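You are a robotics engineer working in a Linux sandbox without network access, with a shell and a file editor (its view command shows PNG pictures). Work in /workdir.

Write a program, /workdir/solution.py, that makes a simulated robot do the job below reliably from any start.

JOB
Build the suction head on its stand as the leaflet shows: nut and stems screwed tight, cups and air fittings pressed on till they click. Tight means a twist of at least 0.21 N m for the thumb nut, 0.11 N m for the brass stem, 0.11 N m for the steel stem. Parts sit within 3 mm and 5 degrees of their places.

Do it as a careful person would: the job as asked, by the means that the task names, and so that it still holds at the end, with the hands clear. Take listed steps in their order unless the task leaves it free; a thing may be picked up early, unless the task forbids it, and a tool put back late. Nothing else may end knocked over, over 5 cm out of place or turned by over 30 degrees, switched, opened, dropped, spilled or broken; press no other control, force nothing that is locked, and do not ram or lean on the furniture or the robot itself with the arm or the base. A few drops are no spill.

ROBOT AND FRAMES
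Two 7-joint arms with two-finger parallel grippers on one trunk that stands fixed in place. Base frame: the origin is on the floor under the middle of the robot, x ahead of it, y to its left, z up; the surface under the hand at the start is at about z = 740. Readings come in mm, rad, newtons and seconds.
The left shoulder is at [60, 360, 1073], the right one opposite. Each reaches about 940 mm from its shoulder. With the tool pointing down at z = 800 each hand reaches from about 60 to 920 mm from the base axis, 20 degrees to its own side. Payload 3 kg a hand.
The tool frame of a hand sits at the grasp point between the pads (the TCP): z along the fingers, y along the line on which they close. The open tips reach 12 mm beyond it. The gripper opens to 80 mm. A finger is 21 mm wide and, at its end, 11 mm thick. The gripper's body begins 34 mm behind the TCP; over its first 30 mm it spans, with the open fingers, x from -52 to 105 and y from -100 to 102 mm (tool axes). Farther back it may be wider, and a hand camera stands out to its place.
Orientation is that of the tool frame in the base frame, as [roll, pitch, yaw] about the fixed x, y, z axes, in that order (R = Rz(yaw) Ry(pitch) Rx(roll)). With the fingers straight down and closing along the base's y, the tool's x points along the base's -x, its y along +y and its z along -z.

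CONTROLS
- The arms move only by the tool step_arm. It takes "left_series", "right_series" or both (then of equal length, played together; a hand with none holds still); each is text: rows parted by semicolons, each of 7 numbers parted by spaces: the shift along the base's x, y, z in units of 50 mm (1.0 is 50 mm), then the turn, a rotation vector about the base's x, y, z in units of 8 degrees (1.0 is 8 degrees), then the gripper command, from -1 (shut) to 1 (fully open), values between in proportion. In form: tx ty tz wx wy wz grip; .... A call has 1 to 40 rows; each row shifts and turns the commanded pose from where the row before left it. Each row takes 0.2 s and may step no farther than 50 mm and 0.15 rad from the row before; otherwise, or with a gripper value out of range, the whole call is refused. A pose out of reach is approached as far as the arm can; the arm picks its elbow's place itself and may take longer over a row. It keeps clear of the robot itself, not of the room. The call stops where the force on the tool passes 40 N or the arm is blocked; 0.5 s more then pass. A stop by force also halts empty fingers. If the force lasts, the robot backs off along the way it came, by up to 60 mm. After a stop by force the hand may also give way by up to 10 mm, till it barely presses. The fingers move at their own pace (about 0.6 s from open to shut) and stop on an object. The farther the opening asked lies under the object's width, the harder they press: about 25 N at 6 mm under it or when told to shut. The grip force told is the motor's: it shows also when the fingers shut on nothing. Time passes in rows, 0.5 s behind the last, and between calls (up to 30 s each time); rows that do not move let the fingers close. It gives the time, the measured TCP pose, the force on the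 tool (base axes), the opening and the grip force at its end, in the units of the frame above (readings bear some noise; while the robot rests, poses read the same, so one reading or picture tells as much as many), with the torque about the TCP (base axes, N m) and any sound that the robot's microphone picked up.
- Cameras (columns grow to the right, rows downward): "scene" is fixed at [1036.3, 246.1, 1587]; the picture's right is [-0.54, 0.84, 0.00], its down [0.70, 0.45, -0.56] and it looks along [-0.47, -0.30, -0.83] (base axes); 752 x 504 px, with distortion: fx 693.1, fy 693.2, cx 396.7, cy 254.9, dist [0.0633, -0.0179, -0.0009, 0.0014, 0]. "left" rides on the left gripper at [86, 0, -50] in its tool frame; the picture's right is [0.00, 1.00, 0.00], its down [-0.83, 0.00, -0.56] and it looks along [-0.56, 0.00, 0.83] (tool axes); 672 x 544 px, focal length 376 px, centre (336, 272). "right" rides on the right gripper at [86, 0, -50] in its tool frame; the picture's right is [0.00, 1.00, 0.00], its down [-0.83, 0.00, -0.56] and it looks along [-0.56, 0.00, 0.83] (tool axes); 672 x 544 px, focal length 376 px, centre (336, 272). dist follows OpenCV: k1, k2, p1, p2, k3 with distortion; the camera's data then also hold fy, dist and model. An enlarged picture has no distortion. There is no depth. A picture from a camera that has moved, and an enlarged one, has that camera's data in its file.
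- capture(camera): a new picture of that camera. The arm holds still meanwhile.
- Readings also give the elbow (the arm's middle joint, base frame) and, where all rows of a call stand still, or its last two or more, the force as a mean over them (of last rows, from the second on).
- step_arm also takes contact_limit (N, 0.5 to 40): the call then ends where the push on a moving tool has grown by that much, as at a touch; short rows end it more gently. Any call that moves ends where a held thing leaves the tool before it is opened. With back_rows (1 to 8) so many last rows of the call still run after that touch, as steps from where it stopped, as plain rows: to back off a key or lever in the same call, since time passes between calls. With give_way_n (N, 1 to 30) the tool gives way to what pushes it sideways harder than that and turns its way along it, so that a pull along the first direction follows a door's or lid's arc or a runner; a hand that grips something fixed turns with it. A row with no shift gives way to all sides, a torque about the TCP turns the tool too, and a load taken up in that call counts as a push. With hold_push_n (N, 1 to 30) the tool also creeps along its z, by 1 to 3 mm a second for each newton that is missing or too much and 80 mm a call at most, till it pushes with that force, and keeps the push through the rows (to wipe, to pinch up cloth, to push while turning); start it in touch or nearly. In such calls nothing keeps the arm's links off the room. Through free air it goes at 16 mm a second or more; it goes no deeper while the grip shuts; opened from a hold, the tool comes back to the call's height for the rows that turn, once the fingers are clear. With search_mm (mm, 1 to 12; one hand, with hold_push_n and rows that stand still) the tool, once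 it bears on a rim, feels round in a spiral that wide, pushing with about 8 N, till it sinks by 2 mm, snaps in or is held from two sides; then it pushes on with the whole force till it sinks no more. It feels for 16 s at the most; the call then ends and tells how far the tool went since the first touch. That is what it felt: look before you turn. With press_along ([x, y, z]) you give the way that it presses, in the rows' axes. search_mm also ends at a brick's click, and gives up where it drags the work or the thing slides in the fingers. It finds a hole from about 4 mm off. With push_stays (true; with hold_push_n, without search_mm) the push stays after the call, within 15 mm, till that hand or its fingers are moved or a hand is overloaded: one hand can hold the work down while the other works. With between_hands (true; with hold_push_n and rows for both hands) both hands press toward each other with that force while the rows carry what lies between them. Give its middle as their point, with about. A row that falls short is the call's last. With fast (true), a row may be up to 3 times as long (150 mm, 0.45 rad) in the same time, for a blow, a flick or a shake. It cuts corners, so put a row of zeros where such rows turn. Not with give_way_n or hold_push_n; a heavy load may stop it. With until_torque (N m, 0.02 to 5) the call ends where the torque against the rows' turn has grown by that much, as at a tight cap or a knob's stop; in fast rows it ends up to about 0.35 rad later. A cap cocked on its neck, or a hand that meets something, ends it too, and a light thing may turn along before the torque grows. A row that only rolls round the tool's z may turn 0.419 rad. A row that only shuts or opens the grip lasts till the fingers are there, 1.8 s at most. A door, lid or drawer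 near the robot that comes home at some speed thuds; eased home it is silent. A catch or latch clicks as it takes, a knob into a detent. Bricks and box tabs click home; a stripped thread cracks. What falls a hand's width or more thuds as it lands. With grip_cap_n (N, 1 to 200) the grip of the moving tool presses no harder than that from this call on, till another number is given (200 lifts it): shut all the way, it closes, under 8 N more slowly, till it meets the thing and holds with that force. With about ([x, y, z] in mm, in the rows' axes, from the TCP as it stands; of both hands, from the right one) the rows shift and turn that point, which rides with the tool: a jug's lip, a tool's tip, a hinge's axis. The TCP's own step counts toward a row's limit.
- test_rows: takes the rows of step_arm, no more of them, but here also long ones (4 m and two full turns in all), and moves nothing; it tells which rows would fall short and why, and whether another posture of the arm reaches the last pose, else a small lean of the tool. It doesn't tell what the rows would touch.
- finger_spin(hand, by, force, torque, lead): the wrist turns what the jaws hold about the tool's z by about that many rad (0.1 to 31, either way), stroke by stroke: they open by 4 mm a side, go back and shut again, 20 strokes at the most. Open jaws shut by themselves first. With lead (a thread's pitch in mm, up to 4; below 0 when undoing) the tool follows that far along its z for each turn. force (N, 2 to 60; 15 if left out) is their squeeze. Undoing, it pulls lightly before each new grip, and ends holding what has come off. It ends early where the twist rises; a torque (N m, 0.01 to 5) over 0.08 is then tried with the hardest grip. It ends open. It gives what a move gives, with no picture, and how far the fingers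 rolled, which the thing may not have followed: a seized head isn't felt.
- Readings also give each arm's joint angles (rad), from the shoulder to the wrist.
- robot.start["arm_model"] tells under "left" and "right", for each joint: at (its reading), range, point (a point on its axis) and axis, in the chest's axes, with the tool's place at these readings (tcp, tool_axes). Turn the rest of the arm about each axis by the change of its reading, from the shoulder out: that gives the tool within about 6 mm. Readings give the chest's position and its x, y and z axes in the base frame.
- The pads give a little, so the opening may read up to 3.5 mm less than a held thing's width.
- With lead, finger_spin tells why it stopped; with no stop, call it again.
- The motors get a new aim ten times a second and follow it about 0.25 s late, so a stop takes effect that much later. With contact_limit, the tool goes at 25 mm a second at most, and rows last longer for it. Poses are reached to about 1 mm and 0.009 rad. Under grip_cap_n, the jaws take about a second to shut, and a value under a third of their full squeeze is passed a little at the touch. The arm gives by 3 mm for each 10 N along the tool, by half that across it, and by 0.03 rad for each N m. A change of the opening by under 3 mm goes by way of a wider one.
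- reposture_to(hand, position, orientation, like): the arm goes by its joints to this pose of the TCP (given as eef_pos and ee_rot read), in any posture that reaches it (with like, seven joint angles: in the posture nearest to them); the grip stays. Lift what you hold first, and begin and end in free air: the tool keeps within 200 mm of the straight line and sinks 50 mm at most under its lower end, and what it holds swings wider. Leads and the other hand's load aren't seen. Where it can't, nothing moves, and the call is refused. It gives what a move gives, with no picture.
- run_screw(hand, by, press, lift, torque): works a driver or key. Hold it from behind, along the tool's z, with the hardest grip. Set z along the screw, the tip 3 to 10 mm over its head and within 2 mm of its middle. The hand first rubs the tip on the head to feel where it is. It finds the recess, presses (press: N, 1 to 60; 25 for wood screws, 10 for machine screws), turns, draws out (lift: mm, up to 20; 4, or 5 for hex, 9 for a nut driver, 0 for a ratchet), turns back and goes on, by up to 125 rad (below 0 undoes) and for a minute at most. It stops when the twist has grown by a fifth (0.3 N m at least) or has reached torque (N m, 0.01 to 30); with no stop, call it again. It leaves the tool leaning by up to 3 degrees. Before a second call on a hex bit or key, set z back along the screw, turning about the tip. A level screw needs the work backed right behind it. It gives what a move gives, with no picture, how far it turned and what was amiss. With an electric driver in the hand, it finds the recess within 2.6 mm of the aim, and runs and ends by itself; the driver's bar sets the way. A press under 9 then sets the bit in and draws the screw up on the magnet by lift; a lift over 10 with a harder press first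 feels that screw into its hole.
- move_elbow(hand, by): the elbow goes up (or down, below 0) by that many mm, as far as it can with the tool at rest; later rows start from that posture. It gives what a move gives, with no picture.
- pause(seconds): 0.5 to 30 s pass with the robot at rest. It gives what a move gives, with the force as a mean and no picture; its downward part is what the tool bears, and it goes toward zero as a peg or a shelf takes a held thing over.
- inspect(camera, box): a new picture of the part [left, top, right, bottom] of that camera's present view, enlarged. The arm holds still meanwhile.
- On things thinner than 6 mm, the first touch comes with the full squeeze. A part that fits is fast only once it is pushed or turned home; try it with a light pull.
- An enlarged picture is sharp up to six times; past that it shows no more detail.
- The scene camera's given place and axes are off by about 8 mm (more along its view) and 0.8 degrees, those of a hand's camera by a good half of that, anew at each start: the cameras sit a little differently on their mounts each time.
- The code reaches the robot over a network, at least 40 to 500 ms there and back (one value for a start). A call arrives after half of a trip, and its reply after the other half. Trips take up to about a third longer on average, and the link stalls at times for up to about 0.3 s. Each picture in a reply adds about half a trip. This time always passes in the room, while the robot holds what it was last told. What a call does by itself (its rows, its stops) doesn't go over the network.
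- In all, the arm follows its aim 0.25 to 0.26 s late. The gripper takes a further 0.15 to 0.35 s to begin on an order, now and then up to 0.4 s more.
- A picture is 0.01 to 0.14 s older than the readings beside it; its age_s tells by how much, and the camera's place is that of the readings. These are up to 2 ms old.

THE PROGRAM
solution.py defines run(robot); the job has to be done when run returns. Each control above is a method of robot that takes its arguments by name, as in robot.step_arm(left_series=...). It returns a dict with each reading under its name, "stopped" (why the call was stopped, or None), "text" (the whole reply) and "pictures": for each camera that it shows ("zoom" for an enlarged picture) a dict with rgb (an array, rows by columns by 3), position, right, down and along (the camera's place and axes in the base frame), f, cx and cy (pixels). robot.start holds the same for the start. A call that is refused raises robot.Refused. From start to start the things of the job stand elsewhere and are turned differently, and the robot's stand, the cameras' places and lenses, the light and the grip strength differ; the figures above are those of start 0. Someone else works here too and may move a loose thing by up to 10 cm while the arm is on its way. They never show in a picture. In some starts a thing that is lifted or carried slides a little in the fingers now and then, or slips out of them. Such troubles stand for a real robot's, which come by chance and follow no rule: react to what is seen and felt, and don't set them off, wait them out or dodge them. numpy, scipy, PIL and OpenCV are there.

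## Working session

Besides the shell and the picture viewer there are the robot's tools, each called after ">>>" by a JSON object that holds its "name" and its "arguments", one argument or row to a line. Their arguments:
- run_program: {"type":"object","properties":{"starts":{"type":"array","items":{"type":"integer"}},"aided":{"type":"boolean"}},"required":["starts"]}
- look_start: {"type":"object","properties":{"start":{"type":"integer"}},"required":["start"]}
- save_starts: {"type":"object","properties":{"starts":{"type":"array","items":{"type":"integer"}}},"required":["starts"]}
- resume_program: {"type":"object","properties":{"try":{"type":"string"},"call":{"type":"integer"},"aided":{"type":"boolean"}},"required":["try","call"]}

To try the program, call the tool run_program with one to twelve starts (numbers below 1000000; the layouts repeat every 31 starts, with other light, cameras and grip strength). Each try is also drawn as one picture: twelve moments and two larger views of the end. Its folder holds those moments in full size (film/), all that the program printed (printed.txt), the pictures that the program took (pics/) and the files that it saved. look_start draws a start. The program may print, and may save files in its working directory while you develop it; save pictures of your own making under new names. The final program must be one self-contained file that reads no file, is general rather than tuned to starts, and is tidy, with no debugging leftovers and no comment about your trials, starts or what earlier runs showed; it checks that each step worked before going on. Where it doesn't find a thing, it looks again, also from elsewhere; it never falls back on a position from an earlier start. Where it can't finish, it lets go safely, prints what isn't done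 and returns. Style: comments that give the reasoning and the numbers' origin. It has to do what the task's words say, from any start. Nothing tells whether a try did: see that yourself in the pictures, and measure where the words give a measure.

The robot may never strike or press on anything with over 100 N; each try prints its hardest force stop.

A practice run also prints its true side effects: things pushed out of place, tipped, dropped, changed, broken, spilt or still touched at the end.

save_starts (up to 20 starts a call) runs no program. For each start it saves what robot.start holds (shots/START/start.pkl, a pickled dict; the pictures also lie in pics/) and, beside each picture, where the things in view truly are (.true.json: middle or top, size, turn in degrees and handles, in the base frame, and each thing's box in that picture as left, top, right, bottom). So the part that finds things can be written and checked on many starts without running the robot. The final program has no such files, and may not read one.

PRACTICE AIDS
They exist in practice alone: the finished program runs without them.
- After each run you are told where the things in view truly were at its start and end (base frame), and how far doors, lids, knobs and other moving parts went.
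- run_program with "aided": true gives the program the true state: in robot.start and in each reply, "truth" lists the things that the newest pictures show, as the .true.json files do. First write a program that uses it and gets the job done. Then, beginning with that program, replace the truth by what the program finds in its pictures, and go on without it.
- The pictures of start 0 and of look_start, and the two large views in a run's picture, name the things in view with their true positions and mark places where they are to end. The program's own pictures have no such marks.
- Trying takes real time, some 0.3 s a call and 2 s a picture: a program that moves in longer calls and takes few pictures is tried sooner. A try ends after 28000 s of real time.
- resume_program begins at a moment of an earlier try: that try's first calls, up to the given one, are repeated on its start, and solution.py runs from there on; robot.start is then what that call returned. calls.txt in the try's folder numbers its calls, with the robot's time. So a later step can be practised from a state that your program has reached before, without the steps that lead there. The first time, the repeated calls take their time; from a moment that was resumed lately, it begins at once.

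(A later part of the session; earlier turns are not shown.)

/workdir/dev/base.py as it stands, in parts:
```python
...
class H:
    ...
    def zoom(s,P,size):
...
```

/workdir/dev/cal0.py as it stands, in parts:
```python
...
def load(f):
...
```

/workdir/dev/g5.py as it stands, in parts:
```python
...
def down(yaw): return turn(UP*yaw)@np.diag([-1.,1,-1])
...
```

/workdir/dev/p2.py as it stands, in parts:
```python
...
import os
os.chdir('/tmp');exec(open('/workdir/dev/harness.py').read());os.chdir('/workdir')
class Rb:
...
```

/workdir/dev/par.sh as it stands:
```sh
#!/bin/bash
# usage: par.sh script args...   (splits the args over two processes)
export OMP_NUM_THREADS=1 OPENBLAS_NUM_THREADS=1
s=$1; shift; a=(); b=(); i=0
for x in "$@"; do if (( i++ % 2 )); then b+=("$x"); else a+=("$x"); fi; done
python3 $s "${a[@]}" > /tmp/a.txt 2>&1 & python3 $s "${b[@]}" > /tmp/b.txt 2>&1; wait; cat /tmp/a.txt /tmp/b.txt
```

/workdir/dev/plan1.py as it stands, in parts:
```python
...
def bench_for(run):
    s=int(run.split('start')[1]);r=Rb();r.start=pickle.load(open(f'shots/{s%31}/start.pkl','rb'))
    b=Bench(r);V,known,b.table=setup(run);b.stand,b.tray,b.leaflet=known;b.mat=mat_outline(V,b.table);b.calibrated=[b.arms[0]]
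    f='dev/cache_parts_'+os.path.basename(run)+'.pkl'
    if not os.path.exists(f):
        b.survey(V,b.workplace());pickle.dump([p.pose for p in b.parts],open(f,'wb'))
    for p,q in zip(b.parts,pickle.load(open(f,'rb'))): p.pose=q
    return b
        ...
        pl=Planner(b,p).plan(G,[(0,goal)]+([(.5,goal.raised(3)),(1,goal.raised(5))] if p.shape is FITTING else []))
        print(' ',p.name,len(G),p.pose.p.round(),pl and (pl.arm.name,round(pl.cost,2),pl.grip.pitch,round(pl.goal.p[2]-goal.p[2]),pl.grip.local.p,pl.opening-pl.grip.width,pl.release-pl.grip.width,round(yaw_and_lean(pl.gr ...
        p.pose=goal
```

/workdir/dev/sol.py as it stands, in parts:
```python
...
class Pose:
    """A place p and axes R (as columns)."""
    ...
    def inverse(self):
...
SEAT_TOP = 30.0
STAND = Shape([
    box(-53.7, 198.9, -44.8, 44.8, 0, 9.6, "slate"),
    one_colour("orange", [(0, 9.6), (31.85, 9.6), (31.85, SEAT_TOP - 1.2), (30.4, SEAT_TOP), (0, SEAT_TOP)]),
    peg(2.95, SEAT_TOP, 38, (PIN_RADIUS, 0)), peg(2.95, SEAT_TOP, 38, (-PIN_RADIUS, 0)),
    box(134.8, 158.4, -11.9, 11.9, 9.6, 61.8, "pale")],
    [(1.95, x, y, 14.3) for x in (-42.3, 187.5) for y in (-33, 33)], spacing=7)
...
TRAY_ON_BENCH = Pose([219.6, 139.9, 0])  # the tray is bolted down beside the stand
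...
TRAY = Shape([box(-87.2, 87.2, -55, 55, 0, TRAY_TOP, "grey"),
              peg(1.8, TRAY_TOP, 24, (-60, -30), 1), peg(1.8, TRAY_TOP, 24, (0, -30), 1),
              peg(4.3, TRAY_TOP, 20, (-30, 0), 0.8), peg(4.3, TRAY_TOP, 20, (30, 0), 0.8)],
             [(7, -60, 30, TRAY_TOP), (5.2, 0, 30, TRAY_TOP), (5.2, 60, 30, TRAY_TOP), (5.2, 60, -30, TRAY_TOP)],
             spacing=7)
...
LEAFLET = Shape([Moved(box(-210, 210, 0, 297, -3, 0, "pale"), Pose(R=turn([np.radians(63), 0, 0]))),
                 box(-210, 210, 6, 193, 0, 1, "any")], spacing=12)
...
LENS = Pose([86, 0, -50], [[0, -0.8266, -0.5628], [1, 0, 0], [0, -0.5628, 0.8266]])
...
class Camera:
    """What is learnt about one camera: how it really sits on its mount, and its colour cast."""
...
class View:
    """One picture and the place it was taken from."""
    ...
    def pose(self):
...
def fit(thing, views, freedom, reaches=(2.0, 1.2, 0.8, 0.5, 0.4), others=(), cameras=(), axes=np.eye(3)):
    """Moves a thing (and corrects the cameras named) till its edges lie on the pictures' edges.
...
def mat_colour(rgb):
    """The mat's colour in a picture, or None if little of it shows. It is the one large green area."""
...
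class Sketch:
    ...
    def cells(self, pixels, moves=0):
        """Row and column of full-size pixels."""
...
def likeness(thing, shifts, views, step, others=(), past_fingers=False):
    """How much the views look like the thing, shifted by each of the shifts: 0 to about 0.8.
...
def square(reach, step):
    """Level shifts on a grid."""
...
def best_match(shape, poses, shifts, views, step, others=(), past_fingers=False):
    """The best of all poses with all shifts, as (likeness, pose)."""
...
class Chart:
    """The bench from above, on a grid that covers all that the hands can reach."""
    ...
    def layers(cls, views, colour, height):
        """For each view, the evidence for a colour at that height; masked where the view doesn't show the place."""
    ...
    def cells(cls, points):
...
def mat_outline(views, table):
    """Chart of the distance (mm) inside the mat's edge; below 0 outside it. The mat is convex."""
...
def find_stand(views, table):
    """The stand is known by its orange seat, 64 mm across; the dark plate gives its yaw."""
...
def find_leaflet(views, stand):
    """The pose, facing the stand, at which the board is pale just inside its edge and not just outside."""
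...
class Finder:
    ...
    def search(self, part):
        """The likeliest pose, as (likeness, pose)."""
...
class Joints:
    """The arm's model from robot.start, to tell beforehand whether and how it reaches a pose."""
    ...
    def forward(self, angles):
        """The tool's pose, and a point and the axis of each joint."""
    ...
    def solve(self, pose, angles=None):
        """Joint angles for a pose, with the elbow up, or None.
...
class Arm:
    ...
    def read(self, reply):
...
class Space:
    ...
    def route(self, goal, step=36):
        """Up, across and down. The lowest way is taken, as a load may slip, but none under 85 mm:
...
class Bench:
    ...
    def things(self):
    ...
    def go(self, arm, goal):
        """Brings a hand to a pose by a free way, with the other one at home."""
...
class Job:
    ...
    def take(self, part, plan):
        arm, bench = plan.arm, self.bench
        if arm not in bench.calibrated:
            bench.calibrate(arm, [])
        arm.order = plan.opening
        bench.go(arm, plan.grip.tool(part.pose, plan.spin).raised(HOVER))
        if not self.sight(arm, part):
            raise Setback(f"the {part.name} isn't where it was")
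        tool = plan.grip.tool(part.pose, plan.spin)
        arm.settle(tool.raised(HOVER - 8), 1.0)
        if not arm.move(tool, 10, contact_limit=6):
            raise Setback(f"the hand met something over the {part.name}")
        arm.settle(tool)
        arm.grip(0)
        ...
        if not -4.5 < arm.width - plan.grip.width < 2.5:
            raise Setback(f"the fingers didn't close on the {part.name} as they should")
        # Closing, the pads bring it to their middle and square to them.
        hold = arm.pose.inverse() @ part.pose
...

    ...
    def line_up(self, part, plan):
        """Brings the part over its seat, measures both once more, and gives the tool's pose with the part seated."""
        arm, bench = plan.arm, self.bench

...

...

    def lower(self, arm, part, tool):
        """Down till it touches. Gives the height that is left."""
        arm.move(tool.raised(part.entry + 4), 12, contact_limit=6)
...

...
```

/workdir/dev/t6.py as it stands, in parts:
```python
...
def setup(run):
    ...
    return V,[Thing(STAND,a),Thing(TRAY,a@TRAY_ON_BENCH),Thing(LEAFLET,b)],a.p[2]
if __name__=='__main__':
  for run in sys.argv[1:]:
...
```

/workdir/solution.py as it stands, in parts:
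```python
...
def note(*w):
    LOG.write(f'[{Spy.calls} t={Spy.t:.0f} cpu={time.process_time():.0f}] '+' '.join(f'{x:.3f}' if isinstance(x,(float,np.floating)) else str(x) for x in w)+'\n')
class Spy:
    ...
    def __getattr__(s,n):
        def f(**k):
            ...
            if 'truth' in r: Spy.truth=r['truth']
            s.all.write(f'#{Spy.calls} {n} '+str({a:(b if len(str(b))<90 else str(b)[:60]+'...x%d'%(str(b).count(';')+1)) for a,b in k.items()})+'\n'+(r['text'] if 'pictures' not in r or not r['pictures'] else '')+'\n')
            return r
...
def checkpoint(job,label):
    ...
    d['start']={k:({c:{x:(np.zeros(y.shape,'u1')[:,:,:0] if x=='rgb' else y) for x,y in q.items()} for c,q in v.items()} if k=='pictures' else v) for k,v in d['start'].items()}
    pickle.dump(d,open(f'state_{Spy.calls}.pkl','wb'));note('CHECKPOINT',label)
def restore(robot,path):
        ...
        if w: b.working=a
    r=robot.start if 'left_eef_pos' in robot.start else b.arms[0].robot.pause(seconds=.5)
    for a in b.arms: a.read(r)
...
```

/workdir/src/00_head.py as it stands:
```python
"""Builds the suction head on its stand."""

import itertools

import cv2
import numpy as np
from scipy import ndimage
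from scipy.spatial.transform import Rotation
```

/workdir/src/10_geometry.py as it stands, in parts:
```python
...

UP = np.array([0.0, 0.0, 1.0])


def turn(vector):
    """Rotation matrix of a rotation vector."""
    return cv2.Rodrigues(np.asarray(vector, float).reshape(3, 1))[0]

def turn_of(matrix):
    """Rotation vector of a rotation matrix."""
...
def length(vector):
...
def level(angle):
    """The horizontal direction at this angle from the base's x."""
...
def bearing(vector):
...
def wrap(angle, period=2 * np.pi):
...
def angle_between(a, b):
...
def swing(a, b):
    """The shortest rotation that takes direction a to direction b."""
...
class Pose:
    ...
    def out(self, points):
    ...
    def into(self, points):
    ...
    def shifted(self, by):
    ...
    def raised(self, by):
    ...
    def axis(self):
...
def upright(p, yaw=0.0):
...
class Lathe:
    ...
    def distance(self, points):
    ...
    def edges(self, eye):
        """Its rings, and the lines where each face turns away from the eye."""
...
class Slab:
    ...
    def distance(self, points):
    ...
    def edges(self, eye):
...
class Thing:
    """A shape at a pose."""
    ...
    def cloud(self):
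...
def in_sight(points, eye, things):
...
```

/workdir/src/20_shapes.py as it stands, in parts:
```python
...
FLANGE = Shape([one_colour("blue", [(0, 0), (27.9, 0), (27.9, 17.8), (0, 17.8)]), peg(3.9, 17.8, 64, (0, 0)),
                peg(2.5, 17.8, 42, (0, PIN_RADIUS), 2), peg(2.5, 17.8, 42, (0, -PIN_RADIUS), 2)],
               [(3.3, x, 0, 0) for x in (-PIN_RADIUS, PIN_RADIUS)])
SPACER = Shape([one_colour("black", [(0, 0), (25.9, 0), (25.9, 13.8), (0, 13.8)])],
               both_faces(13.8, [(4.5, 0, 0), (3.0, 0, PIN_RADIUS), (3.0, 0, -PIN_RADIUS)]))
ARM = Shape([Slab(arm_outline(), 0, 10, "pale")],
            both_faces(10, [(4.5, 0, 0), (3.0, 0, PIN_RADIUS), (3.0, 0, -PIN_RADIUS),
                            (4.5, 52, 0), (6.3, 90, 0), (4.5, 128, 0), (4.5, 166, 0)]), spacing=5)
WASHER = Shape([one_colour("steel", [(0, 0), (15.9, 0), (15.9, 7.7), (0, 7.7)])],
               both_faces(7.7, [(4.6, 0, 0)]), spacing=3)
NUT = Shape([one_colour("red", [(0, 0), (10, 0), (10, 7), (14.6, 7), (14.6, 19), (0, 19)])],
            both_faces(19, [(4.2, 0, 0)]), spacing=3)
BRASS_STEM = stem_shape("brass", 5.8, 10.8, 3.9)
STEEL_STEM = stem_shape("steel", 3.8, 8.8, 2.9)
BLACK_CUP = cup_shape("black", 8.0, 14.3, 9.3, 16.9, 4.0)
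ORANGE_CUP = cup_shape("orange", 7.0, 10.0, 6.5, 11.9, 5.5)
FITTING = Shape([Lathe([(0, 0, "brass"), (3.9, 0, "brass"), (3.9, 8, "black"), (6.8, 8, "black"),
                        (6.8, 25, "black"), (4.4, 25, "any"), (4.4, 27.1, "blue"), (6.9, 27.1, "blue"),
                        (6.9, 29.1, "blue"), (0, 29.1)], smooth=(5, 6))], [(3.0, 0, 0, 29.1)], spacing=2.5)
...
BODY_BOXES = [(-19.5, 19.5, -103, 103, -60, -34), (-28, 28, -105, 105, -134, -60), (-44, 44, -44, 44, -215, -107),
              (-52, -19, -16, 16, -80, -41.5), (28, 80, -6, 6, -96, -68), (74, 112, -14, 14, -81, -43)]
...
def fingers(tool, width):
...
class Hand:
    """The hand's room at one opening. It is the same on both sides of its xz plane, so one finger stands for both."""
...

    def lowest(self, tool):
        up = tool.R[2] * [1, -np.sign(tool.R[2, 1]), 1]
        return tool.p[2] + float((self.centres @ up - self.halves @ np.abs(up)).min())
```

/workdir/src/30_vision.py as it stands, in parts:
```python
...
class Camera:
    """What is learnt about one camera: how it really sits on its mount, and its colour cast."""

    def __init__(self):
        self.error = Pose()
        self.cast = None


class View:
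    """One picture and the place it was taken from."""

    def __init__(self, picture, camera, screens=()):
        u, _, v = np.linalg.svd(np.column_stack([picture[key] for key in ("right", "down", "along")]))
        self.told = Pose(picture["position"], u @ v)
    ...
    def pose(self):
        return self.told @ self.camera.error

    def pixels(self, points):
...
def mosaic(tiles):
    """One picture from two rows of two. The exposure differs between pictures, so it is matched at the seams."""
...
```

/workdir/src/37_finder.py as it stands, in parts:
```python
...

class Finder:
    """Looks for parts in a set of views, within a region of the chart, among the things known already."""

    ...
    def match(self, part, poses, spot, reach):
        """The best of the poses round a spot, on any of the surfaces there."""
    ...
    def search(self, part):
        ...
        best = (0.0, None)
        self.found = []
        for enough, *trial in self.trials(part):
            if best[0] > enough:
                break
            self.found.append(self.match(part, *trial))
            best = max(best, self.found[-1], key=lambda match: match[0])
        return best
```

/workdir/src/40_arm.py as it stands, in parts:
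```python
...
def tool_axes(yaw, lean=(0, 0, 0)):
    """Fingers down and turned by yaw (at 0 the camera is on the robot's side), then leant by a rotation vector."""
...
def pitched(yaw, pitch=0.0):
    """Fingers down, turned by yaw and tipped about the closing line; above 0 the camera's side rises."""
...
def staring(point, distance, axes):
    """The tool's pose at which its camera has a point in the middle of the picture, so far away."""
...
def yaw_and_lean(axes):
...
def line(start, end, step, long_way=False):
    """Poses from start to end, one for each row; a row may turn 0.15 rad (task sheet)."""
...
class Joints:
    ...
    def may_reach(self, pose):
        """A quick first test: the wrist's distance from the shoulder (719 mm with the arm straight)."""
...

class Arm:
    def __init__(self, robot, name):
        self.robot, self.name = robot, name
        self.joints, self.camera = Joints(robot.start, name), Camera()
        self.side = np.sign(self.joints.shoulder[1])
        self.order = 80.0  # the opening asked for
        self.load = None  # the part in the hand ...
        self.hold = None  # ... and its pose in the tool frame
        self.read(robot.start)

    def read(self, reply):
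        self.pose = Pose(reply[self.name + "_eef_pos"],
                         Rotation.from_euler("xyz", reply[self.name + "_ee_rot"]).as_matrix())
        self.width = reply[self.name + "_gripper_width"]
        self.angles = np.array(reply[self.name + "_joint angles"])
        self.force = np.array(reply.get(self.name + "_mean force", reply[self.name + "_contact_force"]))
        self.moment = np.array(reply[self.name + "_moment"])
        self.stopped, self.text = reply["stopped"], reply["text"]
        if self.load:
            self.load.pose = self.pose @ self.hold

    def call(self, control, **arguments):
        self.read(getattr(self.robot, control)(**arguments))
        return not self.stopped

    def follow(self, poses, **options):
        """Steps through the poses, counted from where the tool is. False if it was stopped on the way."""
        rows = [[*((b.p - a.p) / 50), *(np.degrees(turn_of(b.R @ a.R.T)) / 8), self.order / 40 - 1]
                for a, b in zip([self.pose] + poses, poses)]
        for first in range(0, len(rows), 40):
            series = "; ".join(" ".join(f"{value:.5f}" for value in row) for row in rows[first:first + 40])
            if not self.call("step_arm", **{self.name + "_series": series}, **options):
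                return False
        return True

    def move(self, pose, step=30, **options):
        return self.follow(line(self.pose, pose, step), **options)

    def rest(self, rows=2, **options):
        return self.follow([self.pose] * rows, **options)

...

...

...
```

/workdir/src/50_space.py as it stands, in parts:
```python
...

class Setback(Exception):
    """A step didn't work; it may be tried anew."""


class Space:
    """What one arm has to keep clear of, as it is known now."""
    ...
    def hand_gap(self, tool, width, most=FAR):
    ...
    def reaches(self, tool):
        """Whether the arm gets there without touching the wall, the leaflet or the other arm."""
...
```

View /workdir/v/a.png

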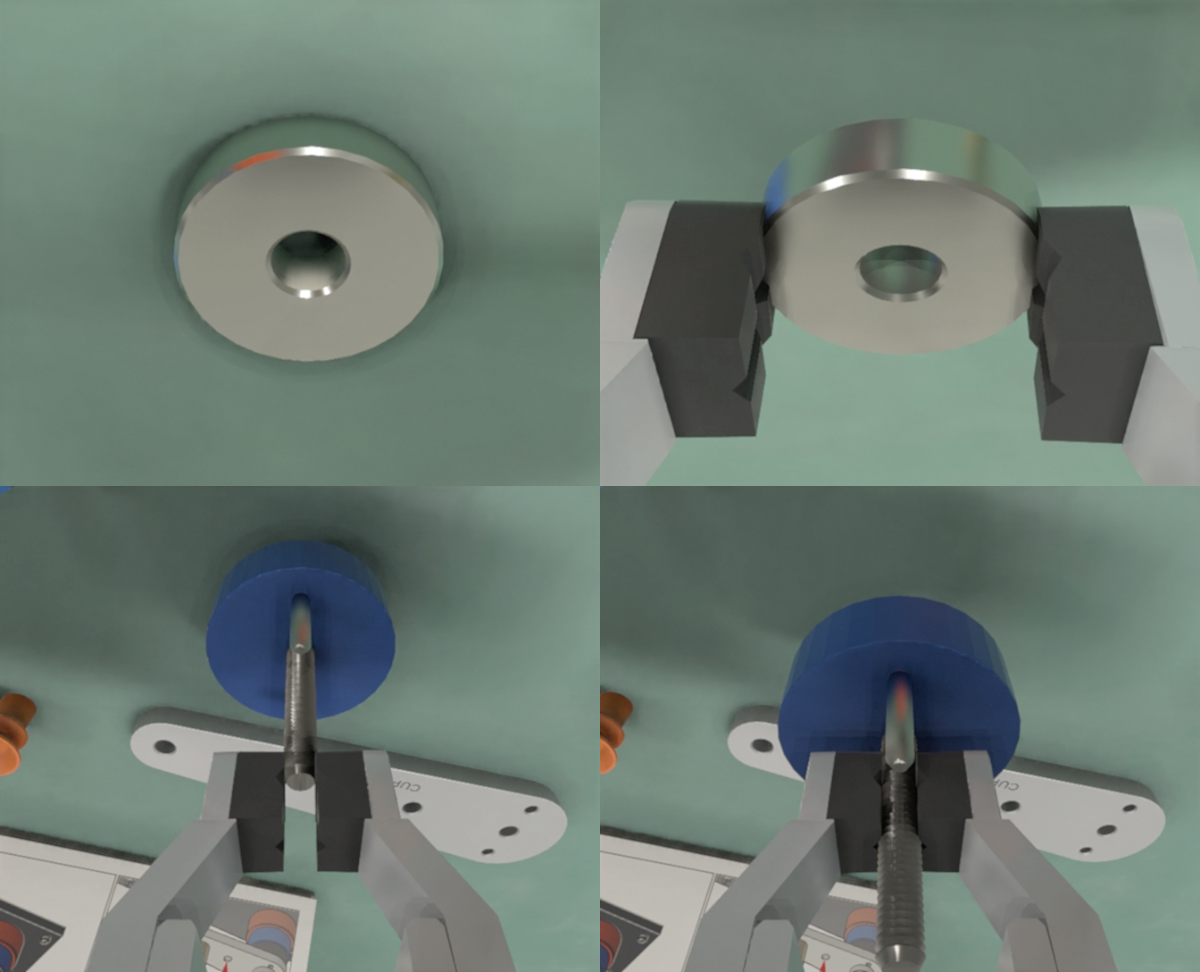

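```bash
cd /workdir && cat > dev/k2.py <<'E'
from util import *
import re
for run in sorted(glob.glob('runs/01[12]*')):
  t=open(run+'/texts.txt').read().split('\n#');fs=sorted(glob.glob(run+'/pics/*zoom.json'));k=0;pose={};D={'left':[],'right':[]}
  for b in t:
    h=b.split('\n')[0]
    if 'step_arm' in h:
      for n in D:
        g=lambda k: eval(re.search(n+'_'+k+r': (.*)',b).group(1));pose[n]=Pose(g('eef_pos'),Rotation.from_euler('xyz',g('ee_rot')).as_matrix())
    if 'inspect' in h:
        n='left' if 'left' in h else 'right'
        j=json.load(open(fs[k]));k+=1;u,_,v=np.linalg.svd(np.column_stack([j[key] for key in ("right", "down", "along")]));tl=Pose(j['position'],u@v)@LENS.inverse()
        if k>12 or k%4==0: D[n].append((tl.p-pose[n].p,pose[n].R))
  for n,d in D.items():
    if len(d)>5:
        A=np.concatenate([np.c_[np.eye(3),R] for _,R in d]);y=np.concatenate([e for e,_ in d]);x=np.linalg.solve(A.T@A+np.diag([0,0,0,.1,.1,3]),A.T@y)
        print(run,n,len(d),x,(y-A@x).std(),open(run+'/log.txt').readline().strip())
for s in (0,3,25,1):
    st=pickle.load(open(f'shots/{s}/start.pkl','rb'))
    for n in('left','right'):
        a=Pose(st[n+'_eef_pos'],Rotation.from_euler('xyz',st[n+'_ee_rot']).as_matrix());v=View(st['pictures'][n],Camera());print(s,n,(v.told@LENS.inverse()).p-a.p, Joints(st,n).forward(np.array(st[n+'_joint angles']))[0].p-a.p)
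E
python3 dev/k2.py; cat dev/base.py | head -40
```

```text
runs/011_start0 left 18 [ 0.536  0.318  0.627  0.212  0.08  -0.094] 0.23044059141702222 [28 t=35 cpu=9] calib 0.798 [635.64  50.08 740.64]
runs/011_start3 left 18 [-0.597 -0.367  0.746  0.101  0.075 -0.04 ] 0.16869331774751953 [28 t=35 cpu=9] calib 0.785 [684.04  49.42 740.31]
runs/011_start3 right 12 [-0.075 -0.199 -0.215  0.284  0.062 -0.009] 0.17712392378017836 [28 t=35 cpu=9] calib 0.785 [684.04  49.42 740.31]
runs/012_start1 left 8 [ 0.323 -0.631  0.864  0.082  0.107 -0.004] 0.1642004057066788 [28 t=37 cpu=11] calib 0.802 [685.07  49.09 741.16]
runs/012_start25 left 27 [-0.837  0.015  0.742  0.081  0.119 -0.053] 0.22703478854463963 [28 t=43 cpu=10] calib 0.788 [589.64 166.45 740.65]
runs/012_start3 left 10 [-0.618 -0.417  0.573  0.205  0.046 -0.036] 0.18097790992754037 [28 t=35 cpu=11] calib 0.757 [684.03  49.45 740.41]
0 left [0.2   0.426 0.8  ] [-0.29  -0.215 -0.411]
0 right [-0.197  0.021 -0.095] [-0.434  0.108 -0.986]
3 left [-0.712 -0.664  0.507] [-0.3   -0.819 -0.083]
3 right [-0.229 -0.149 -0.222] [0.276 0.006 0.534]
25 left [-0.813 -0.059  0.676] [ 0.002 -0.478 -0.17 ]
25 right [-0.179  0.145 -0.264] [ 0.101 -0.438  0.109]
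1 left [ 0.217 -0.403  0.757] [-0.066  0.524 -0.417]
1 right [-0.075  0.183 -0.329] [ 0.253  0.596 -0.489]
import numpy as np, cv2, json, pickle
from scipy.spatial.transform import Rotation as Rot
np.set_printoptions(precision=2,suppress=True,linewidth=200)
def down(yaw=0.,tilt=0.):
    return (Rot.from_euler('z',yaw)*Rot.from_euler('y',-tilt)).as_matrix()@np.diag([-1.,1,-1])
class H:
    def __init__(s,robot,side):
        s.r=robot;s.side=side;s.upd(robot.start);s.g=1.
    def upd(s,r):
        s.last=r
        if s.side+'_eef_pos' in r:
            s.p=np.array(r[s.side+'_eef_pos'],float);s.R=Rot.from_euler('xyz',r[s.side+'_ee_rot']).as_matrix()
            s.f=np.array(r[s.side+'_contact_force']);s.w=r[s.side+'_gripper_width']
    def rows(s,dp,dw,g,step=40,ang=.14,tail=0):
        n=max(1,int(np.ceil(max(np.linalg.norm(dp)/step,np.linalg.norm(dw)/ang))))
        row=list(np.array(dp)/n/50)+list(np.degrees(dw)/n/8)+[g]
        return [row]*n+[[0]*6+[g]]*tail
    def send(s,rows,**k):
        for i in range(0,len(rows),40):
            r=s.r.step_arm(**{s.side+'_series':';'.join(' '.join('%.5f'%v for v in q) for q in rows[i:i+40])},**k);s.upd(r)
            if r['stopped']: print('STOP',r['stopped']);break
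        return r
    def go(s,p=None,R=None,g=None,step=40,tail=1,**k):
        p=s.p if p is None else np.array(p,float);R=s.R if R is None else R
        if g is not None:s.g=g
        r=s.send(s.rows(p-s.p,Rot.from_matrix(R@s.R.T).as_rotvec(),s.g,step,tail=tail),**k)
        s.err=(s.p-p,Rot.from_matrix(s.R@R.T).as_rotvec())
        return r
    def zoom(s,P,size):
        c=s.p+s.R@[86,0,-50];d=s.R.T@(np.array(P)-c)
        z=d@[-.5628,0,.8266];u=336+376*d[1]/z;v=272+376*(d@[-.8266,0,-.5628])/z;h=376*size/z/2
        if not(10<u<662 and 10<v<534 and z>0): return None
        return s.r.inspect(camera=s.side,box=[int(max(0,u-h*1.235)),int(max(0,v-h)),int(min(672,u+h*1.235)),int(min(544,v+h))])
def truth(r,name):
    return [t for t in (r['truth']['things'] if isinstance(r['truth'],dict) else r['truth']) if t['name']==name]
```

```bash
cd /workdir && cat > dev/ed.py <<'E'
def sub(f,a,b):
    f='/workdir/src/'+f;s=open(f).read();assert s.count(a)==1,(f,a,s.count(a));open(f,'w').write(s.replace(a,b,1))
E
PYTHONDONTWRITEBYTECODE=1 python3 - <<'E'
import sys;sys.path.insert(0,'dev')
from ed import sub
sub('30_vision.py','''    """What is learnt about one camera: how it really sits on its mount, and its colour cast."""

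    def __init__(self):
        self.error = Pose()
        self.cast = None
''','''    """What is learnt about one camera: how it really sits on its mount, and its colour cast."""

    def __init__(self):
        self.error, self.cast, self.known = Pose(), None, False
        self.shift, self.shifts = np.zeros(3), []

    def compare(self, told, expected):
        """The place told with a picture lies up to 1 mm, always the same way, from where the tool's reading puts it."""
        if not self.known:
            self.shifts.append(expected - told)
            self.shift = np.mean(self.shifts, axis=0)
''')
sub('30_vision.py','''        return self.told @ self.camera.error
''','''        return self.told.shifted(self.camera.shift) @ self.camera.error

    @property
    def tool(self):
        return self.told.shifted(self.camera.shift) @ LENS.inverse()
''')
sub('10_geometry.py','''UP = np.array([0.0, 0.0, 1.0])
''','''UP = np.array([0.0, 0.0, 1.0])


class Setback(Exception):
    """A step didn't work; it may be tried anew."""
''')
sub('50_space.py','''class Setback(Exception):
    """A step didn't work; it may be tried anew."""


''','')
s=open('src/40_arm.py').read()
s=s[:s.index('class Arm:')]+'''class Arm:
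    def __init__(self, robot, name):
        self.robot, self.name = robot, name
        self.joints, self.camera = Joints(robot.start, name), Camera()
        self.side = np.sign(self.joints.shoulder[1])
        self.order = 80.0  # the opening asked for
        self.load = None  # the part in the hand ...
        self.hold = None  # ... and its pose in the tool frame
        self.read(robot.start)

    def read(self, reply):
        self.pose = Pose(reply[self.name + "_eef_pos"],
                         Rotation.from_euler("xyz", reply[self.name + "_ee_rot"]).as_matrix())
        self.width = reply[self.name + "_gripper_width"]
        self.angles = np.array(reply[self.name + "_joint angles"])
        self.force = np.array(reply.get(self.name + "_mean force", reply[self.name + "_contact_force"]))
        self.moment = np.array(reply[self.name + "_moment"])
        self.stopped, self.text = reply["stopped"], reply["text"]
        if self.load:
            self.load.pose = self.pose @ self.hold

    def ask(self, control, **arguments):
        try:
            return getattr(self.robot, control)(**arguments)
        except self.robot.Refused as refusal:
            raise Setback(f"{control} was refused: {refusal}") from refusal

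    def call(self, control, **arguments):
        self.read(self.ask(control, **arguments))
        if self.load and self.order == 0 and self.width < 3 and control != "finger_spin":
            lost, self.load = self.load, None
            lost.forget()
            raise Setback(f"the {lost.name} has slipped out of the fingers")
        return not self.stopped

    def follow(self, poses, **options):
        """Steps through the poses, counted from where the tool is. False if it was stopped on the way."""
        rows = [[*((b.p - a.p) / 50), *(np.degrees(turn_of(b.R @ a.R.T)) / 8), self.order / 40 - 1]
                for a, b in zip([self.pose] + poses, poses)]
        for first in range(0, len(rows), 40):
            series = "; ".join(" ".join(f"{value:.5f}" for value in row) for row in rows[first:first + 40])
            if not self.call("step_arm", **{self.name + "_series": series}, **options):
                return False
        return True

    def move(self, pose, step=30, **options):
        return self.follow(line(self.pose, pose, step), **options)

    def rest(self, rows=2, **options):
        return self.follow([self.pose] * rows, **options)

    def settle(self, pose, within=0.5, tries=3):
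        """The joints stick by up to a millimetre, so the last bit across goes by the readings."""
        for _ in range(tries):
            if length((pose.p - self.pose.p)[:2]) < within:
                break
            self.follow([Pose([*pose.p[:2], self.pose.p[2]], self.pose.R)] * 2)

    def grip(self, width):
        self.order = float(np.clip(width, 0, 80))
        self.rest(1)

    def view(self, point=None, size=None):
        """A picture: all of it, or enlarged to so many mm round a point."""
        if point is None:
            return self.as_view(self.ask("capture", camera=self.name)["pictures"][self.name])
        whole = self.robot.start["pictures"][self.name]
        frame = np.array(whole["rgb"].shape[1::-1])
        local = (self.pose @ LENS @ self.camera.error).into(point)
        # Past six times an enlarged picture shows no more (task sheet).
        half = frame / 2 * np.clip(size * whole["f"] / local[2] / frame[1], 1 / 6, 0.98)
        centre = np.clip(local[:2] / local[2] * whole["f"] + [whole["cx"], whole["cy"]], half, frame - half)
        return self.as_view(self.enlarged(np.r_[centre - half, centre + half]))

    def enlarged(self, corners):
        return self.ask("inspect", camera=self.name, box=[int(v) for v in corners])["pictures"]["zoom"]

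    def panorama(self):
        """The whole view with twice the detail, put together from its four quarters."""
        height, width = np.array(self.robot.start["pictures"][self.name]["rgb"].shape[:2]) // 2
        return self.as_view(mosaic([[self.enlarged([x, y, x + width, y + height]) for x in (0, width)] for y in (0, height)]))

    def as_view(self, picture):
        self.camera.compare(picture["position"], (self.pose @ LENS).p)
        return View(picture, self.camera, fingers(self.pose, self.width))


'''
open('src/40_arm.py','w').write(s)
E
cat > src/25_parts.py <<'E'
class Part(Thing):
    """A loose part. Its pose is None while it isn't known.

    seat: where its foot belongs, from the middle of the stand's seat at table height.
    cue: the colour by which it is spotted, and that patch's height and size.
    sure: the likeness that only the part itself reaches; it is lower for parts with faint edges.
    bands: where it can be gripped, best first, as (x, lowest point of the pads on it, width).
    guide: the number of the part that it goes on or into; None for the stand. entry: how far it goes on or in.
    period: the turn about its axis after which it is the same again; 0 for any turn.
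    topples: the tilts (degrees) at which it can lie, other than upright.
    twist: how tight it is to be screwed (N m). clicks: it is pressed on."""

    def __init__(self, name, shape, seat, cue, sure, bands, guide, entry, period=0.0, topples=(), twist=None, clicks=False):
        super().__init__(shape, None)
        self.name, self.seat, self.cue, self.sure, self.bands = name, Pose(seat), cue, sure, bands
        self.guide, self.entry, self.period, self.topples = guide, entry, period, np.radians(topples)
        self.twist, self.clicks = twist, clicks
        self.done = False
        self.examined = False  # seen from close by and from several sides since it was last moved
        self.last_place = None

    def forget(self):
        if self.pose:
            self.last_place, self.pose = self.middle, None
        self.done = self.examined = False

    def resting(self, spot, yaw, tilt=0.0):
        """Its pose with its middle over a spot and its lowest point at the spot's height."""
        axes = turn(UP * yaw) @ turn([0, tilt, 0])
        middle = axes @ self.shape.middle
        return Pose(spot - [middle[0], middle[1], (self.shape.cloud @ axes[2]).min()], axes)

    def poses(self, spot, tilts):
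        """All the ways it can be turned at those tilts, in steps of 12 to 20 degrees."""
        level_yaws = np.arange(0, self.period, 0.2) if self.period else [0.0]
        return [self.resting(spot, yaw, tilt) for tilt in tilts
                for yaw in (np.arange(18) * np.pi / 9 if 0 < tilt < 3.1 else level_yaws)]


def parts_of_the_job():
    """In the leaflet's order. Each lies on the one before; threads and spigots go into the arm, 72 mm up."""
    # The tool arm balances at x = 67; it tapers, so the pads meet it with their edge nearer to the hub.
    along_arm = [(x, 1.3, 55.7 - 0.157 * x) for x in (67, 77, 57, 88, 46)]
    fitting = dict(shape=FITTING, cue=("blue", 28, 12), sure=0.42, guide=2, entry=8, topples=(90, 180), clicks=True,
                   bands=[(0, 17, 13.6), (0, 21, 13.6), (0, 23.5, 13.6), (0, 9, 13.6)])
    return [
        Part("tool flange", FLANGE, (0, 0, 30), ("blue", 14, 50), 0.48, [(0, 26, 7.8), (0, 37, 7.8), (0, 46, 7.8)], None, 8,
             period=np.pi),
        Part("spacer", SPACER, (0, 0, 48), ("black", 10, 46), 0.48, [(0, 3.5, 51.8), (0, 7, 51.8)], 0, 46, period=np.pi),
        Part("tool arm", ARM, (0, 0, 62), ("pale", 10, 40), 0.48, along_arm, 0, 32, period=2 * np.pi),
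        Part("washer", WASHER, (0, 0, 72), ("steel", 7, 28), 0.52, [(0, 1.3, 31.8)], 0, 22),
        Part("thumb nut", NUT, (0, 0, 80), ("red", 15, 26), 0.55, [(0, 7.5, 29.2), (0, 11, 29.2)], 0, 14,
             topples=(90, 180), twist=0.21),
        Part("brass stem", BRASS_STEM, (90, 0, 64.3), ("brass", 15, 22), 0.44, [(0, 19.5, 21.6), (0, 10, 21.6)], 2, 7.7,
             topples=(90,), twist=0.11),
        Part("steel stem", STEEL_STEM, (166, 0, 64.3), ("steel", 52, 15), 0.47, [(0, 19.5, 17.6), (0, 10, 17.6)], 2, 7.7,
             topples=(90,), twist=0.11),
        Part("black cup", BLACK_CUP, (90, 0, 117), ("black", 18, 26), 0.53, [(0, 13, 33.8), (0, 18, 33.8)], 5, 7.6,
             topples=(68, 180), clicks=True),
        Part("orange cup", ORANGE_CUP, (166, 0, 117), ("orange", 17, 20), 0.53, [(0, 13, 23.8), (0, 18, 23.8)], 6, 7.6,
             topples=(80, 180), clicks=True),
        Part("inner air fitting", seat=(52, 0, 64), **fitting),
        Part("outer air fitting", seat=(128, 0, 64), **fitting)]


E
cat > src/60_grips.py <<'E'
# ---------------------------------------------------------------------------
# Choosing a grip that is free both where the part is and where it is to go.
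# ---------------------------------------------------------------------------

HOVER = 50.0  # so far above a grip the camera has the part near the middle of its picture


class Grip:
    """The pads on one of a part's bands, the hand tipped about the closing line and set off to one side."""

    def __init__(self, band, pitch, offset, cost):
        self.along, lowest, self.width = band
        self.pitch, self.cost = pitch, cost
        self.thin = lowest < 2
        tool = Pose([offset, 0, 0], pitched(0, pitch))
        heights = np.arange(-20, 20, 0.1)
        crossing = heights[self.under_pads(tool.into(heights[:, None] * UP), 0)]
        tool = tool.raised(lowest - crossing[0])
        # A tipped finger's corner must not come lower than what a standing part rests on.
        self.local = tool.raised(max(0.0, 1.3 - Hand(0).lowest(tool, fingers_only=True)))

    @staticmethod
    def under_pads(points, margin):
        return (np.abs(points[:, 0]) < 10.5 - margin) & (points[:, 2] > -5.5 + margin) & (points[:, 2] < 12 - margin)

    def tool(self, pose, spin):
        return pose @ upright([self.along, 0, 0], spin) @ self.local

    def suits(self, part):
        """The pads meet the band before anything else of the hand meets the part, and cover enough of it."""
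        points = self.tool(Pose(), np.pi / 2 * (part.shape is FLANGE)).into(part.shape.cloud)
        touching = np.abs(np.abs(points[:, 1]) - self.width / 2) < 1.0
        return (touching & self.under_pads(points, 2.5)).sum() >= 2 and Hand(self.width + 4).gap(Pose(), points, 5) > 1


@functools.lru_cache
def grips_for(part, pitches, offsets=(0, 3, -3, 6, -6)):
    """Cheapest first. Tipped with the camera's side up, the hand has more room and a steeper view than the other way."""
    grips = [Grip(band, pitch, offset, 0.5 * rank + 2.5 * abs(pitch) + 0.3 * (pitch < 0) + 0.12 * abs(offset))
             for (rank, band), pitch, offset in itertools.product(enumerate(part.bands), pitches, offsets)]
    return sorted((grip for grip in grips if grip.suits(part)), key=lambda grip: grip.cost)


def mounting_grips(part):
    """What is screwed on has to lie along the tool's z."""
    return grips_for(part, (0,), (0,)) if part.twist else grips_for(part, (0, 0.15, -0.15, 0.3, -0.3, 0.45))


def moving_grips(part):
    """To set a lying part up, the hand is tipped one way as it takes it and the other way as it sets it down."""
    if part.pose.tilt < 0.5:
        return grips_for(part, (0, 0.15, -0.15, 0.3, -0.3, 0.45, -0.45, 0.6))
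    return grips_for(part, tuple(side * pitch for pitch in np.arange(0.3, 2.9, 0.15) for side in (1, -1)))


class Plan:
    """Which arm takes a part with which grip, turned how about the part's axis at either end, and opened how far."""

    def __init__(self, arm, grip, take, leave, goal):
        self.arm, self.grip, self.goal = arm, grip, goal
        (take_cost, self.spin, self.opening), (leave_cost, self.goal_spin, self.release) = take, leave
        self.cost = grip.cost + take_cost + leave_cost


class Planner:
    SPINS = np.arange(24) * np.pi / 12

    def __init__(self, bench, part, things=None):
        self.bench, self.part = bench, part
        self.things = [thing for thing in things or bench.things() if thing is not part]
        self.spaces, self.rooms = {}, {}

    def spins(self, pose):
        """The tool arm is gripped across; a part that doesn't stand is gripped with the closing line level."""
        if self.part.shape is ARM:
            return [0.0, np.pi]
        if abs(np.sin(pose.tilt)) < 0.25:
            return self.SPINS
        spin = bearing(pose.R[2])
        return [spin, spin + np.pi]

    def space(self, arm, pose):
        if (arm, pose) not in self.spaces:
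            self.spaces[arm, pose] = Space(self.bench, arm, self.things, pose.p)
        return self.spaces[arm, pose]

    def room(self, space, grip, pose, spin):
        """(cost, opening) of the hand coming down over the part; None where there is no room for it."""
        if (grip, pose, spin) not in self.rooms:
            tool, found = grip.tool(pose, spin), None
            for play, price in ((7, 0.6), (14, 0)):
                opening = grip.width + play
                if space.hand_gap(tool, opening, 2) < 1.0:
                    break
                # The gap to what the part stands on is left aside by counting from 4 mm up.
                gap = min(space.hand_gap(tool.raised(height), opening, 6) for height in (4, 15, 28, HOVER))
                own = min(Hand(opening).gap(tool.raised(height), pose.out(self.part.shape.cloud), 3.5) for height in (0, 8, 20))
                if gap > 1.2 and own > 1.5:
                    found = min(found or (9, 0), (price + 0.4 * max(0, 5 - min(gap, own + 2)), opening))
            self.rooms[grip, pose, spin] = found
        return self.rooms[grip, pose, spin]

    def best_stance(self, arm, grip, pose, spins):
        """(cost, spin, opening) of the best way for this arm to have the part there; None if there is none."""
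        choices, best = [], None
        for spin in spins:
            tool = grip.tool(pose, spin)
            if tool.axis[2] < -0.4 and arm.joints.may_reach(tool):
                # The middle of the wrist's range lies 0.78 rad to the inside of the arm's direction.
                aside = wrap(yaw_and_lean(tool.R)[0] - bearing(tool.p - arm.joints.shoulder) + 0.78 * arm.side)
                choices.append((0.06 * aside ** 2 + 0.5 * (1 + tool.axis[2]), spin, tool))
        for cost, spin, tool in sorted(choices, key=lambda choice: choice[0]):
            space = self.space(arm, pose)
            room = None if best and cost >= best[0] - 0.05 else self.room(space, grip, pose, spin)
            if room and (not best or cost + room[0] < best[0]) \
                    and space.reaches(tool) and space.reaches(tool.raised(HOVER + 30)):
                best = (cost + room[0], spin, room[1])
        return best

    def can_take(self, grips, dearest):
        return any((self.best_stance(arm, grip, self.part.pose, self.spins(self.part.pose)) or [9])[0] < dearest
                   for grip in grips for arm in self.bench.arms)

    def leave(self, arm, grip, spin, goals, dearest=np.inf):
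        """The cheapest of the goals for a part held like that, as (stance, goal); None if there is none."""
        best = None
        for cost, goal in goals:
            if cost < dearest - 0.2:
                # With holes to line up, the turn at the goal follows from the turn at the start.
                spins = spin + np.arange(0, 6.2, self.part.period) if self.part.period else self.spins(goal)
                stance = self.best_stance(arm, grip, goal, spins)
                if stance and cost + stance[0] < dearest:
                    dearest = cost + stance[0]
                    best = ((dearest, *stance[1:]), goal)
        return best

    def plan(self, grips, goals):
        """The cheapest plan to bring the part to one of the goals, given as (cost, pose); None if there is none."""
        part, best, least = self.part, None, min([cost for cost, _ in goals], default=0)
        for grip, arm in itertools.product(grips, self.bench.arms):
            toll = self.bench.toll(arm)
            for spins in [[spin] for spin in self.spins(part.pose)] if part.period else [self.spins(part.pose)]:
                spare = best.cost - grip.cost - toll if best else np.inf
                take = spare > least + 0.3 and self.best_stance(arm, grip, part.pose, spins)
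                leave = take and self.leave(arm, grip, take[1], goals, spare - take[0])
                if leave:
                    best = Plan(arm, grip, (take[0] + toll, *take[1:]), *leave)
        return best


E
PYTHONDONTWRITEBYTECODE=1 python3 - <<'E'
import sys;sys.path.insert(0,'/workdir/dev')
from ed import sub
sub('00_head.py','import itertools','import functools\nimport itertools')
sub('20_shapes.py','''    def lowest(self, tool):
        up = tool.R[2] * [1, -np.sign(tool.R[2, 1]), 1]
        return tool.p[2] + float((self.centres @ up - self.halves @ np.abs(up)).min())''','''    def lowest(self, tool, fingers_only=False):
        up = tool.R[2] * [1, -np.sign(tool.R[2, 1]), 1]
        return tool.p[2] + float((self.centres @ up - self.halves @ np.abs(up))[len(BODY_BOXES) * fingers_only:].min())''')
E
```

```text
(no output)
```

```bash
cd /workdir && PYTHONDONTWRITEBYTECODE=1 python3 - <<'E'
import sys;sys.path.insert(0,'/workdir/dev')
from ed import sub
sub('60_grips.py','''    def __init__(self, band, pitch, offset, cost):
        self.along, lowest, self.width = band
        self.pitch, self.cost = pitch, cost
        self.thin = lowest < 2
        tool = Pose([offset, 0, 0], pitched(0, pitch))
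        heights = np.arange(-20, 20, 0.1)
        crossing = heights[self.under_pads(tool.into(heights[:, None] * UP), 0)]
        tool = tool.raised(lowest - crossing[0])
        # A tipped finger's corner must not come lower than what a standing part rests on.
        self.local = tool.raised(max(0.0, 1.3 - Hand(0).lowest(tool, fingers_only=True)))
''','''    def __init__(self, band, pitch, offset, cost):
        self.along, lowest, self.width = band
        self.pitch, self.cost, self.thin = pitch, cost, 0 < lowest < 2
        tool = Pose([offset, 0, 0], pitched(0, pitch))
        heights = np.arange(-20, 20, 0.1)
        self.local = tool.raised(lowest - heights[self.under_pads(tool.into(heights[:, None] * UP), 0)].min(initial=20))
        if abs(pitch) < 1.2:
            # A tipped finger's corner must stay above what the part stands on.
            self.local = self.local.raised(max(0.0, 1.3 - Hand(0).lowest(self.local, fingers_only=True)))
''')
sub('60_grips.py','''itertools.product(enumerate(part.bands), pitches, offsets)]''','''itertools.product(enumerate(part.bands), pitches, offsets)
             if (band[1] < 0) == (abs(pitch) > np.pi / 2)]''')
sub('25_parts.py','''    bands: where it can be gripped, best first, as (x, lowest point of the pads on it, width).''','''    bands: where it can be gripped, best first, as (x, lowest point of the pads on it, width);
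        those that begin below 0 are for when it is upside down.''')
sub('25_parts.py','(0, 9, 13.6)])','(0, 9, 13.6), (0, -1, 13.6)])')
sub('25_parts.py','(0, 11, 29.2)]','(0, 11, 29.2), (0, -6, 29.2), (0, -9, 29.2)]')
sub('25_parts.py','(0, 18, 33.8)]','(0, 18, 33.8), (0, -3, 28.6), (0, -6, 28.6)]')
sub('25_parts.py','(0, 18, 23.8)]','(0, 18, 23.8), (0, -3, 20), (0, -6, 20)]')
E
cat > src/55_bench.py <<'E'
# ---------------------------------------------------------------------------
# The bench as it is known, and the looking that keeps it known.
# ---------------------------------------------------------------------------

NO_SHIFT = np.zeros((1, 3))


class Bench:
    # Places and yaws from which a hand's camera, 20 degrees off the vertical, takes in the whole bench.
    # The fingertips then are 360 mm up, a hand's width over the leaflet.
    LOOKOUTS = [([400, -60, 460], 0.0), ([600, 230, 450], -1.57), ([800, -20, 450], -3.13)]

    def __init__(self, robot):
        self.arms = [Arm(robot, "left"), Arm(robot, "right")]
        self.working = self.arms[0]
        self.table = 740.0  # "about", by the task sheet; measured along with the stand
        self.stand = self.tray = self.leaflet = self.mat = None
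        self.bare = np.zeros(Chart.GRID.shape[:2], bool)  # where the mat holds nothing but known things
        self.parts = parts_of_the_job()

    # What is where.

    def other(self, arm):
        return self.arms[arm is self.arms[0]]

    def loose(self):
        return [part for part in self.parts if part.pose and not part.done and all(part is not arm.load for arm in self.arms)]

    def fixed(self):
        return [self.stand, self.tray, self.leaflet] + [part for part in self.parts if part.done]

    def things(self):
        return self.fixed() + self.loose()

    def near(self, thing, within=60):
        return [other for other in self.things() if other is not thing and other.gap(thing.cloud[::5]) < within]

    def seat(self, part):
        """Where a part belongs: over the part that guides it, as that really sits."""
        if part.guide is None or not self.parts[part.guide].done:
            return self.stand.pose @ part.seat
        guide = self.parts[part.guide]
        yaw = self.stand.pose.yaw + (wrap(guide.pose.yaw - self.stand.pose.yaw, guide.period) if guide.period else 0)
        return upright([*guide.pose.p[:2], self.table], yaw) @ Pose(part.seat.p - guide.seat.p * [1, 1, 0])

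    def workplace(self):
        """The mat in front of the leaflet, as far as a tipped hand reaches; parts may overhang its edge."""
        shoulders = np.min([np.linalg.norm((Chart.GRID - arm.joints.shoulder)[..., :2], axis=2) for arm in self.arms], axis=0)
        return (self.mat > -12) & (self.leaflet.pose.into(Chart.GRID)[..., 1] < 10) & (shoulders < 940)

    def toll(self, arm):
        """What it costs a plan to change arms, and to bring in one whose camera isn't checked yet."""
        return 0.4 * (arm is not self.working) + 0.8 * (not arm.camera.known)

    def places(self, part, tilt=0.0):
        """Free places on the mat for a part, as (cost, pose), cheapest first. Good ones are near,
        well away from other things and from the mat's edge, and in easy reach of a hand that points down."""
        def clearance(blocked):
            return ndimage.distance_transform_edt(~blocked) * Chart.CELL

        free = clearance(footprint([thing for thing in self.things() if thing is not part]) | ~(self.bare & self.workplace()))
        prices = 0.04 * np.maximum(0, 35 - free) + 0.03 * np.maximum(0, 55 - clearance(footprint([self.stand]))) \
            + 0.04 * np.maximum(0, 50 - self.mat) + 99 * (free < 10)
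        spots = Chart.GRID[::8, ::8][free[::8, ::8] > 14] + UP * self.table
        away = np.linalg.norm((spots - part.middle)[:, :2], axis=1)
        reach = np.min([self.toll(arm) + 0.02 * np.maximum(0, np.linalg.norm((spots - arm.joints.shoulder)[:, :2], axis=1) - 700)
                        for arm in self.arms], axis=0)
        places = []
        for yaw in np.arange(0, 6.2, np.pi / 4) if tilt else np.arange(0, part.period, np.pi / 4) if part.period else [0.0]:
            outline = part.resting(np.zeros(3), yaw, tilt).out(part.shape.cloud[::9])
            costs = prices[Chart.cells(spots[:, None] + outline)].max(1) + reach + 0.003 * away + 0.5 * (away < 25)
            for _ in range(3 if tilt or part.period else 8):
                if len(costs) and costs.min() < 99:
                    spot = spots[costs.argmin()]
                    places.append((costs.min(), part.resting(spot, yaw, tilt)))
                    costs[np.linalg.norm(spots - spot, axis=1) < 45] = 99
        return sorted(places, key=lambda place: place[0])

    # Getting about.

    def home(self, arm):
        """High in front of the shoulder, out of the other arm's way. Any nearer, and the elbow would swing outward."""
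        return Pose([540, 360 * arm.side, self.table + 500], tool_axes(0))

    def go(self, arm, goal):
        """Brings a hand to a pose by a free way, with the other one at home."""
        self.go_home(self.other(arm))
        self.working = arm
        self.travel(arm, goal)

    def go_home(self, arm):
        if length(arm.pose.p - self.home(arm).p) > 30:
            self.travel(arm, self.home(arm))

    def travel(self, arm, goal):
        poses = Space(self, arm).route(goal)
        if poses is None or (abs(arm.angles[2]) > 0.6 and arm.angles[1] > 0.3):
            # The elbow has drifted to one side; on top, it leaves the arm the most room.
            arm.call("move_elbow", hand=arm.name, by=100)
            note("elbow", arm.angles, poses is None, arm.stopped)
            poses = Space(self, arm).route(goal)
        if poses is None:
            raise Setback(f"there is no free way for the {arm.name} hand")
        if not arm.follow(poses + [goal]):
            raise Setback(f"the {arm.name} hand was stopped on its way: {arm.stopped}")
        if length(arm.pose.p - goal.p) > 8:
            raise Setback(f"the {arm.name} hand fell short")

    # Looking.

    def lookouts(self):
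        return [staring(np.array(place) + UP * self.table, 0, pitched(yaw, 0.25)) for place, yaw in self.LOOKOUTS]

    def first_look(self):
        """Finds the stand and the leaflet. Till then the hands stay above anything that a bench may hold."""
        left, right = self.arms
        for arm in self.arms:
            arm.move(arm.pose.raised(max(0.0, self.table + 390 - arm.pose.p[2])), 40)
        right.move(self.home(right), 45)
        views = []
        for pose in self.lookouts():
            left.follow(line(left.pose, pose, 45) + [pose] * 2)
            views.append(left.panorama())
        left.camera.cast = np.median([c for c in (mat_colour(view.rgb) for view in views) if c is not None], axis=0)
        self.stand = find_stand(views, self.table)
        fit(self.stand, views, [15, 15, 4, 0, 0, 0.1], (10, 7, 5, 3, 2, 1.5, 1), cameras=[left.camera])
        self.table = self.stand.pose.p[2]
        self.tray = Thing(TRAY, self.stand.pose @ TRAY_ON_BENCH)
        self.leaflet = find_leaflet(views, self.stand)
        fit(self.leaflet, views, [15, 15, 0, 0, 0, 0.1], (16, 12, 8, 5, 3, 2))
        self.mat = mat_outline(views, self.table)
        return views

    def viewpoint(self, arm, point, distance, yaw, pitch, space):
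        """A free pose from which the camera looks at a point, as near to the wish as can be."""
        for more, turned, tipped in sorted(itertools.product((0, 40, 90), np.arange(-3, 3.1, 0.3), (0, 0.3, -0.3, 0.6)),
                                           key=lambda c: c[0] / 80 + abs(c[1]) + 1.5 * abs(c[2])):
            pose = staring(point, distance + more, pitched(yaw + turned, pitch + tipped))
            if arm.joints.may_reach(pose) and space.lowest(pose) > 85 and space.hand_gap(pose, 80) > 20 \
                    and space.reaches(pose) and in_sight(point[None], (pose @ LENS).p, [self.leaflet])[0]:
                return pose
        raise Setback("there is no place to look from")

    def calibrate(self, arm, views):
        """The camera's mount is off by some mm. Seen from all round, the stand stays put only if that is allowed for."""
        seat, space = self.stand.pose.out([0, 0, SEAT_TOP]), Space(self, arm)
        ahead = bearing(seat - arm.joints.shoulder)
        first = arm is self.arms[0]
        arm.order = 80.0
        for yaw, pitch in ((-3.0, 0.0), (-2.0, 0.7), (-1.0, 0.0), (0.2, 0.0), (1.4, 0.5)):
            self.go(arm, self.viewpoint(arm, seat, 170, ahead + yaw * arm.side, pitch, space))
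            views = views + [arm.view(seat, 110)]
            if not first and len(views) < 4:
                views.append(arm.view())
        if not first:
            arm.camera.cast = np.median([c for c in (mat_colour(view.rgb) for view in views[1:4:2]) if c is not None], axis=0)
        freedom = [5, 5, 4, 0, 0, 0.02] if first else [0.5, 0.5, 0.3, 0, 0, 0.002]
        share = fit(self.stand, views, freedom, (2, 1.5, 1, 0.7, 0.5, 0.4) if first else (10, 7, 5, 3, 2, 1, 0.7, 0.5, 0.4),
                    others=self.near(self.stand), cameras=[arm.camera])
        note("calibrated", arm.name, share, self.stand.pose.p, self.stand.pose.yaw, arm.camera.shift, arm.camera.error.p)
        arm.camera.known = True
        self.table = self.stand.pose.p[2]
        self.tray.pose = self.stand.pose @ TRAY_ON_BENCH

    def views_of(self, spot, distance, size):
        """Pictures of a place, so many mm across, from three sides."""
        arm, views = self.working if self.working.camera.known else self.arms[0], []
        ahead, space = bearing(spot - arm.joints.shoulder), Space(self, arm)
        arm.order = 80.0
        for yaw in (-2.7, -1.0, 0.7)[::-1 if arm.angles[6] > -0.8 else 1]:
            self.go(arm, self.viewpoint(arm, spot, distance, ahead + yaw * arm.side, 0.15, space))
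            views.append(arm.view(spot, size))
        return views

    def stand_on_support(self, part):
        """A part that stands has its foot at the height of what is under it, which is known better than pictures tell."""
        if part.pose.tilt < 0.01:
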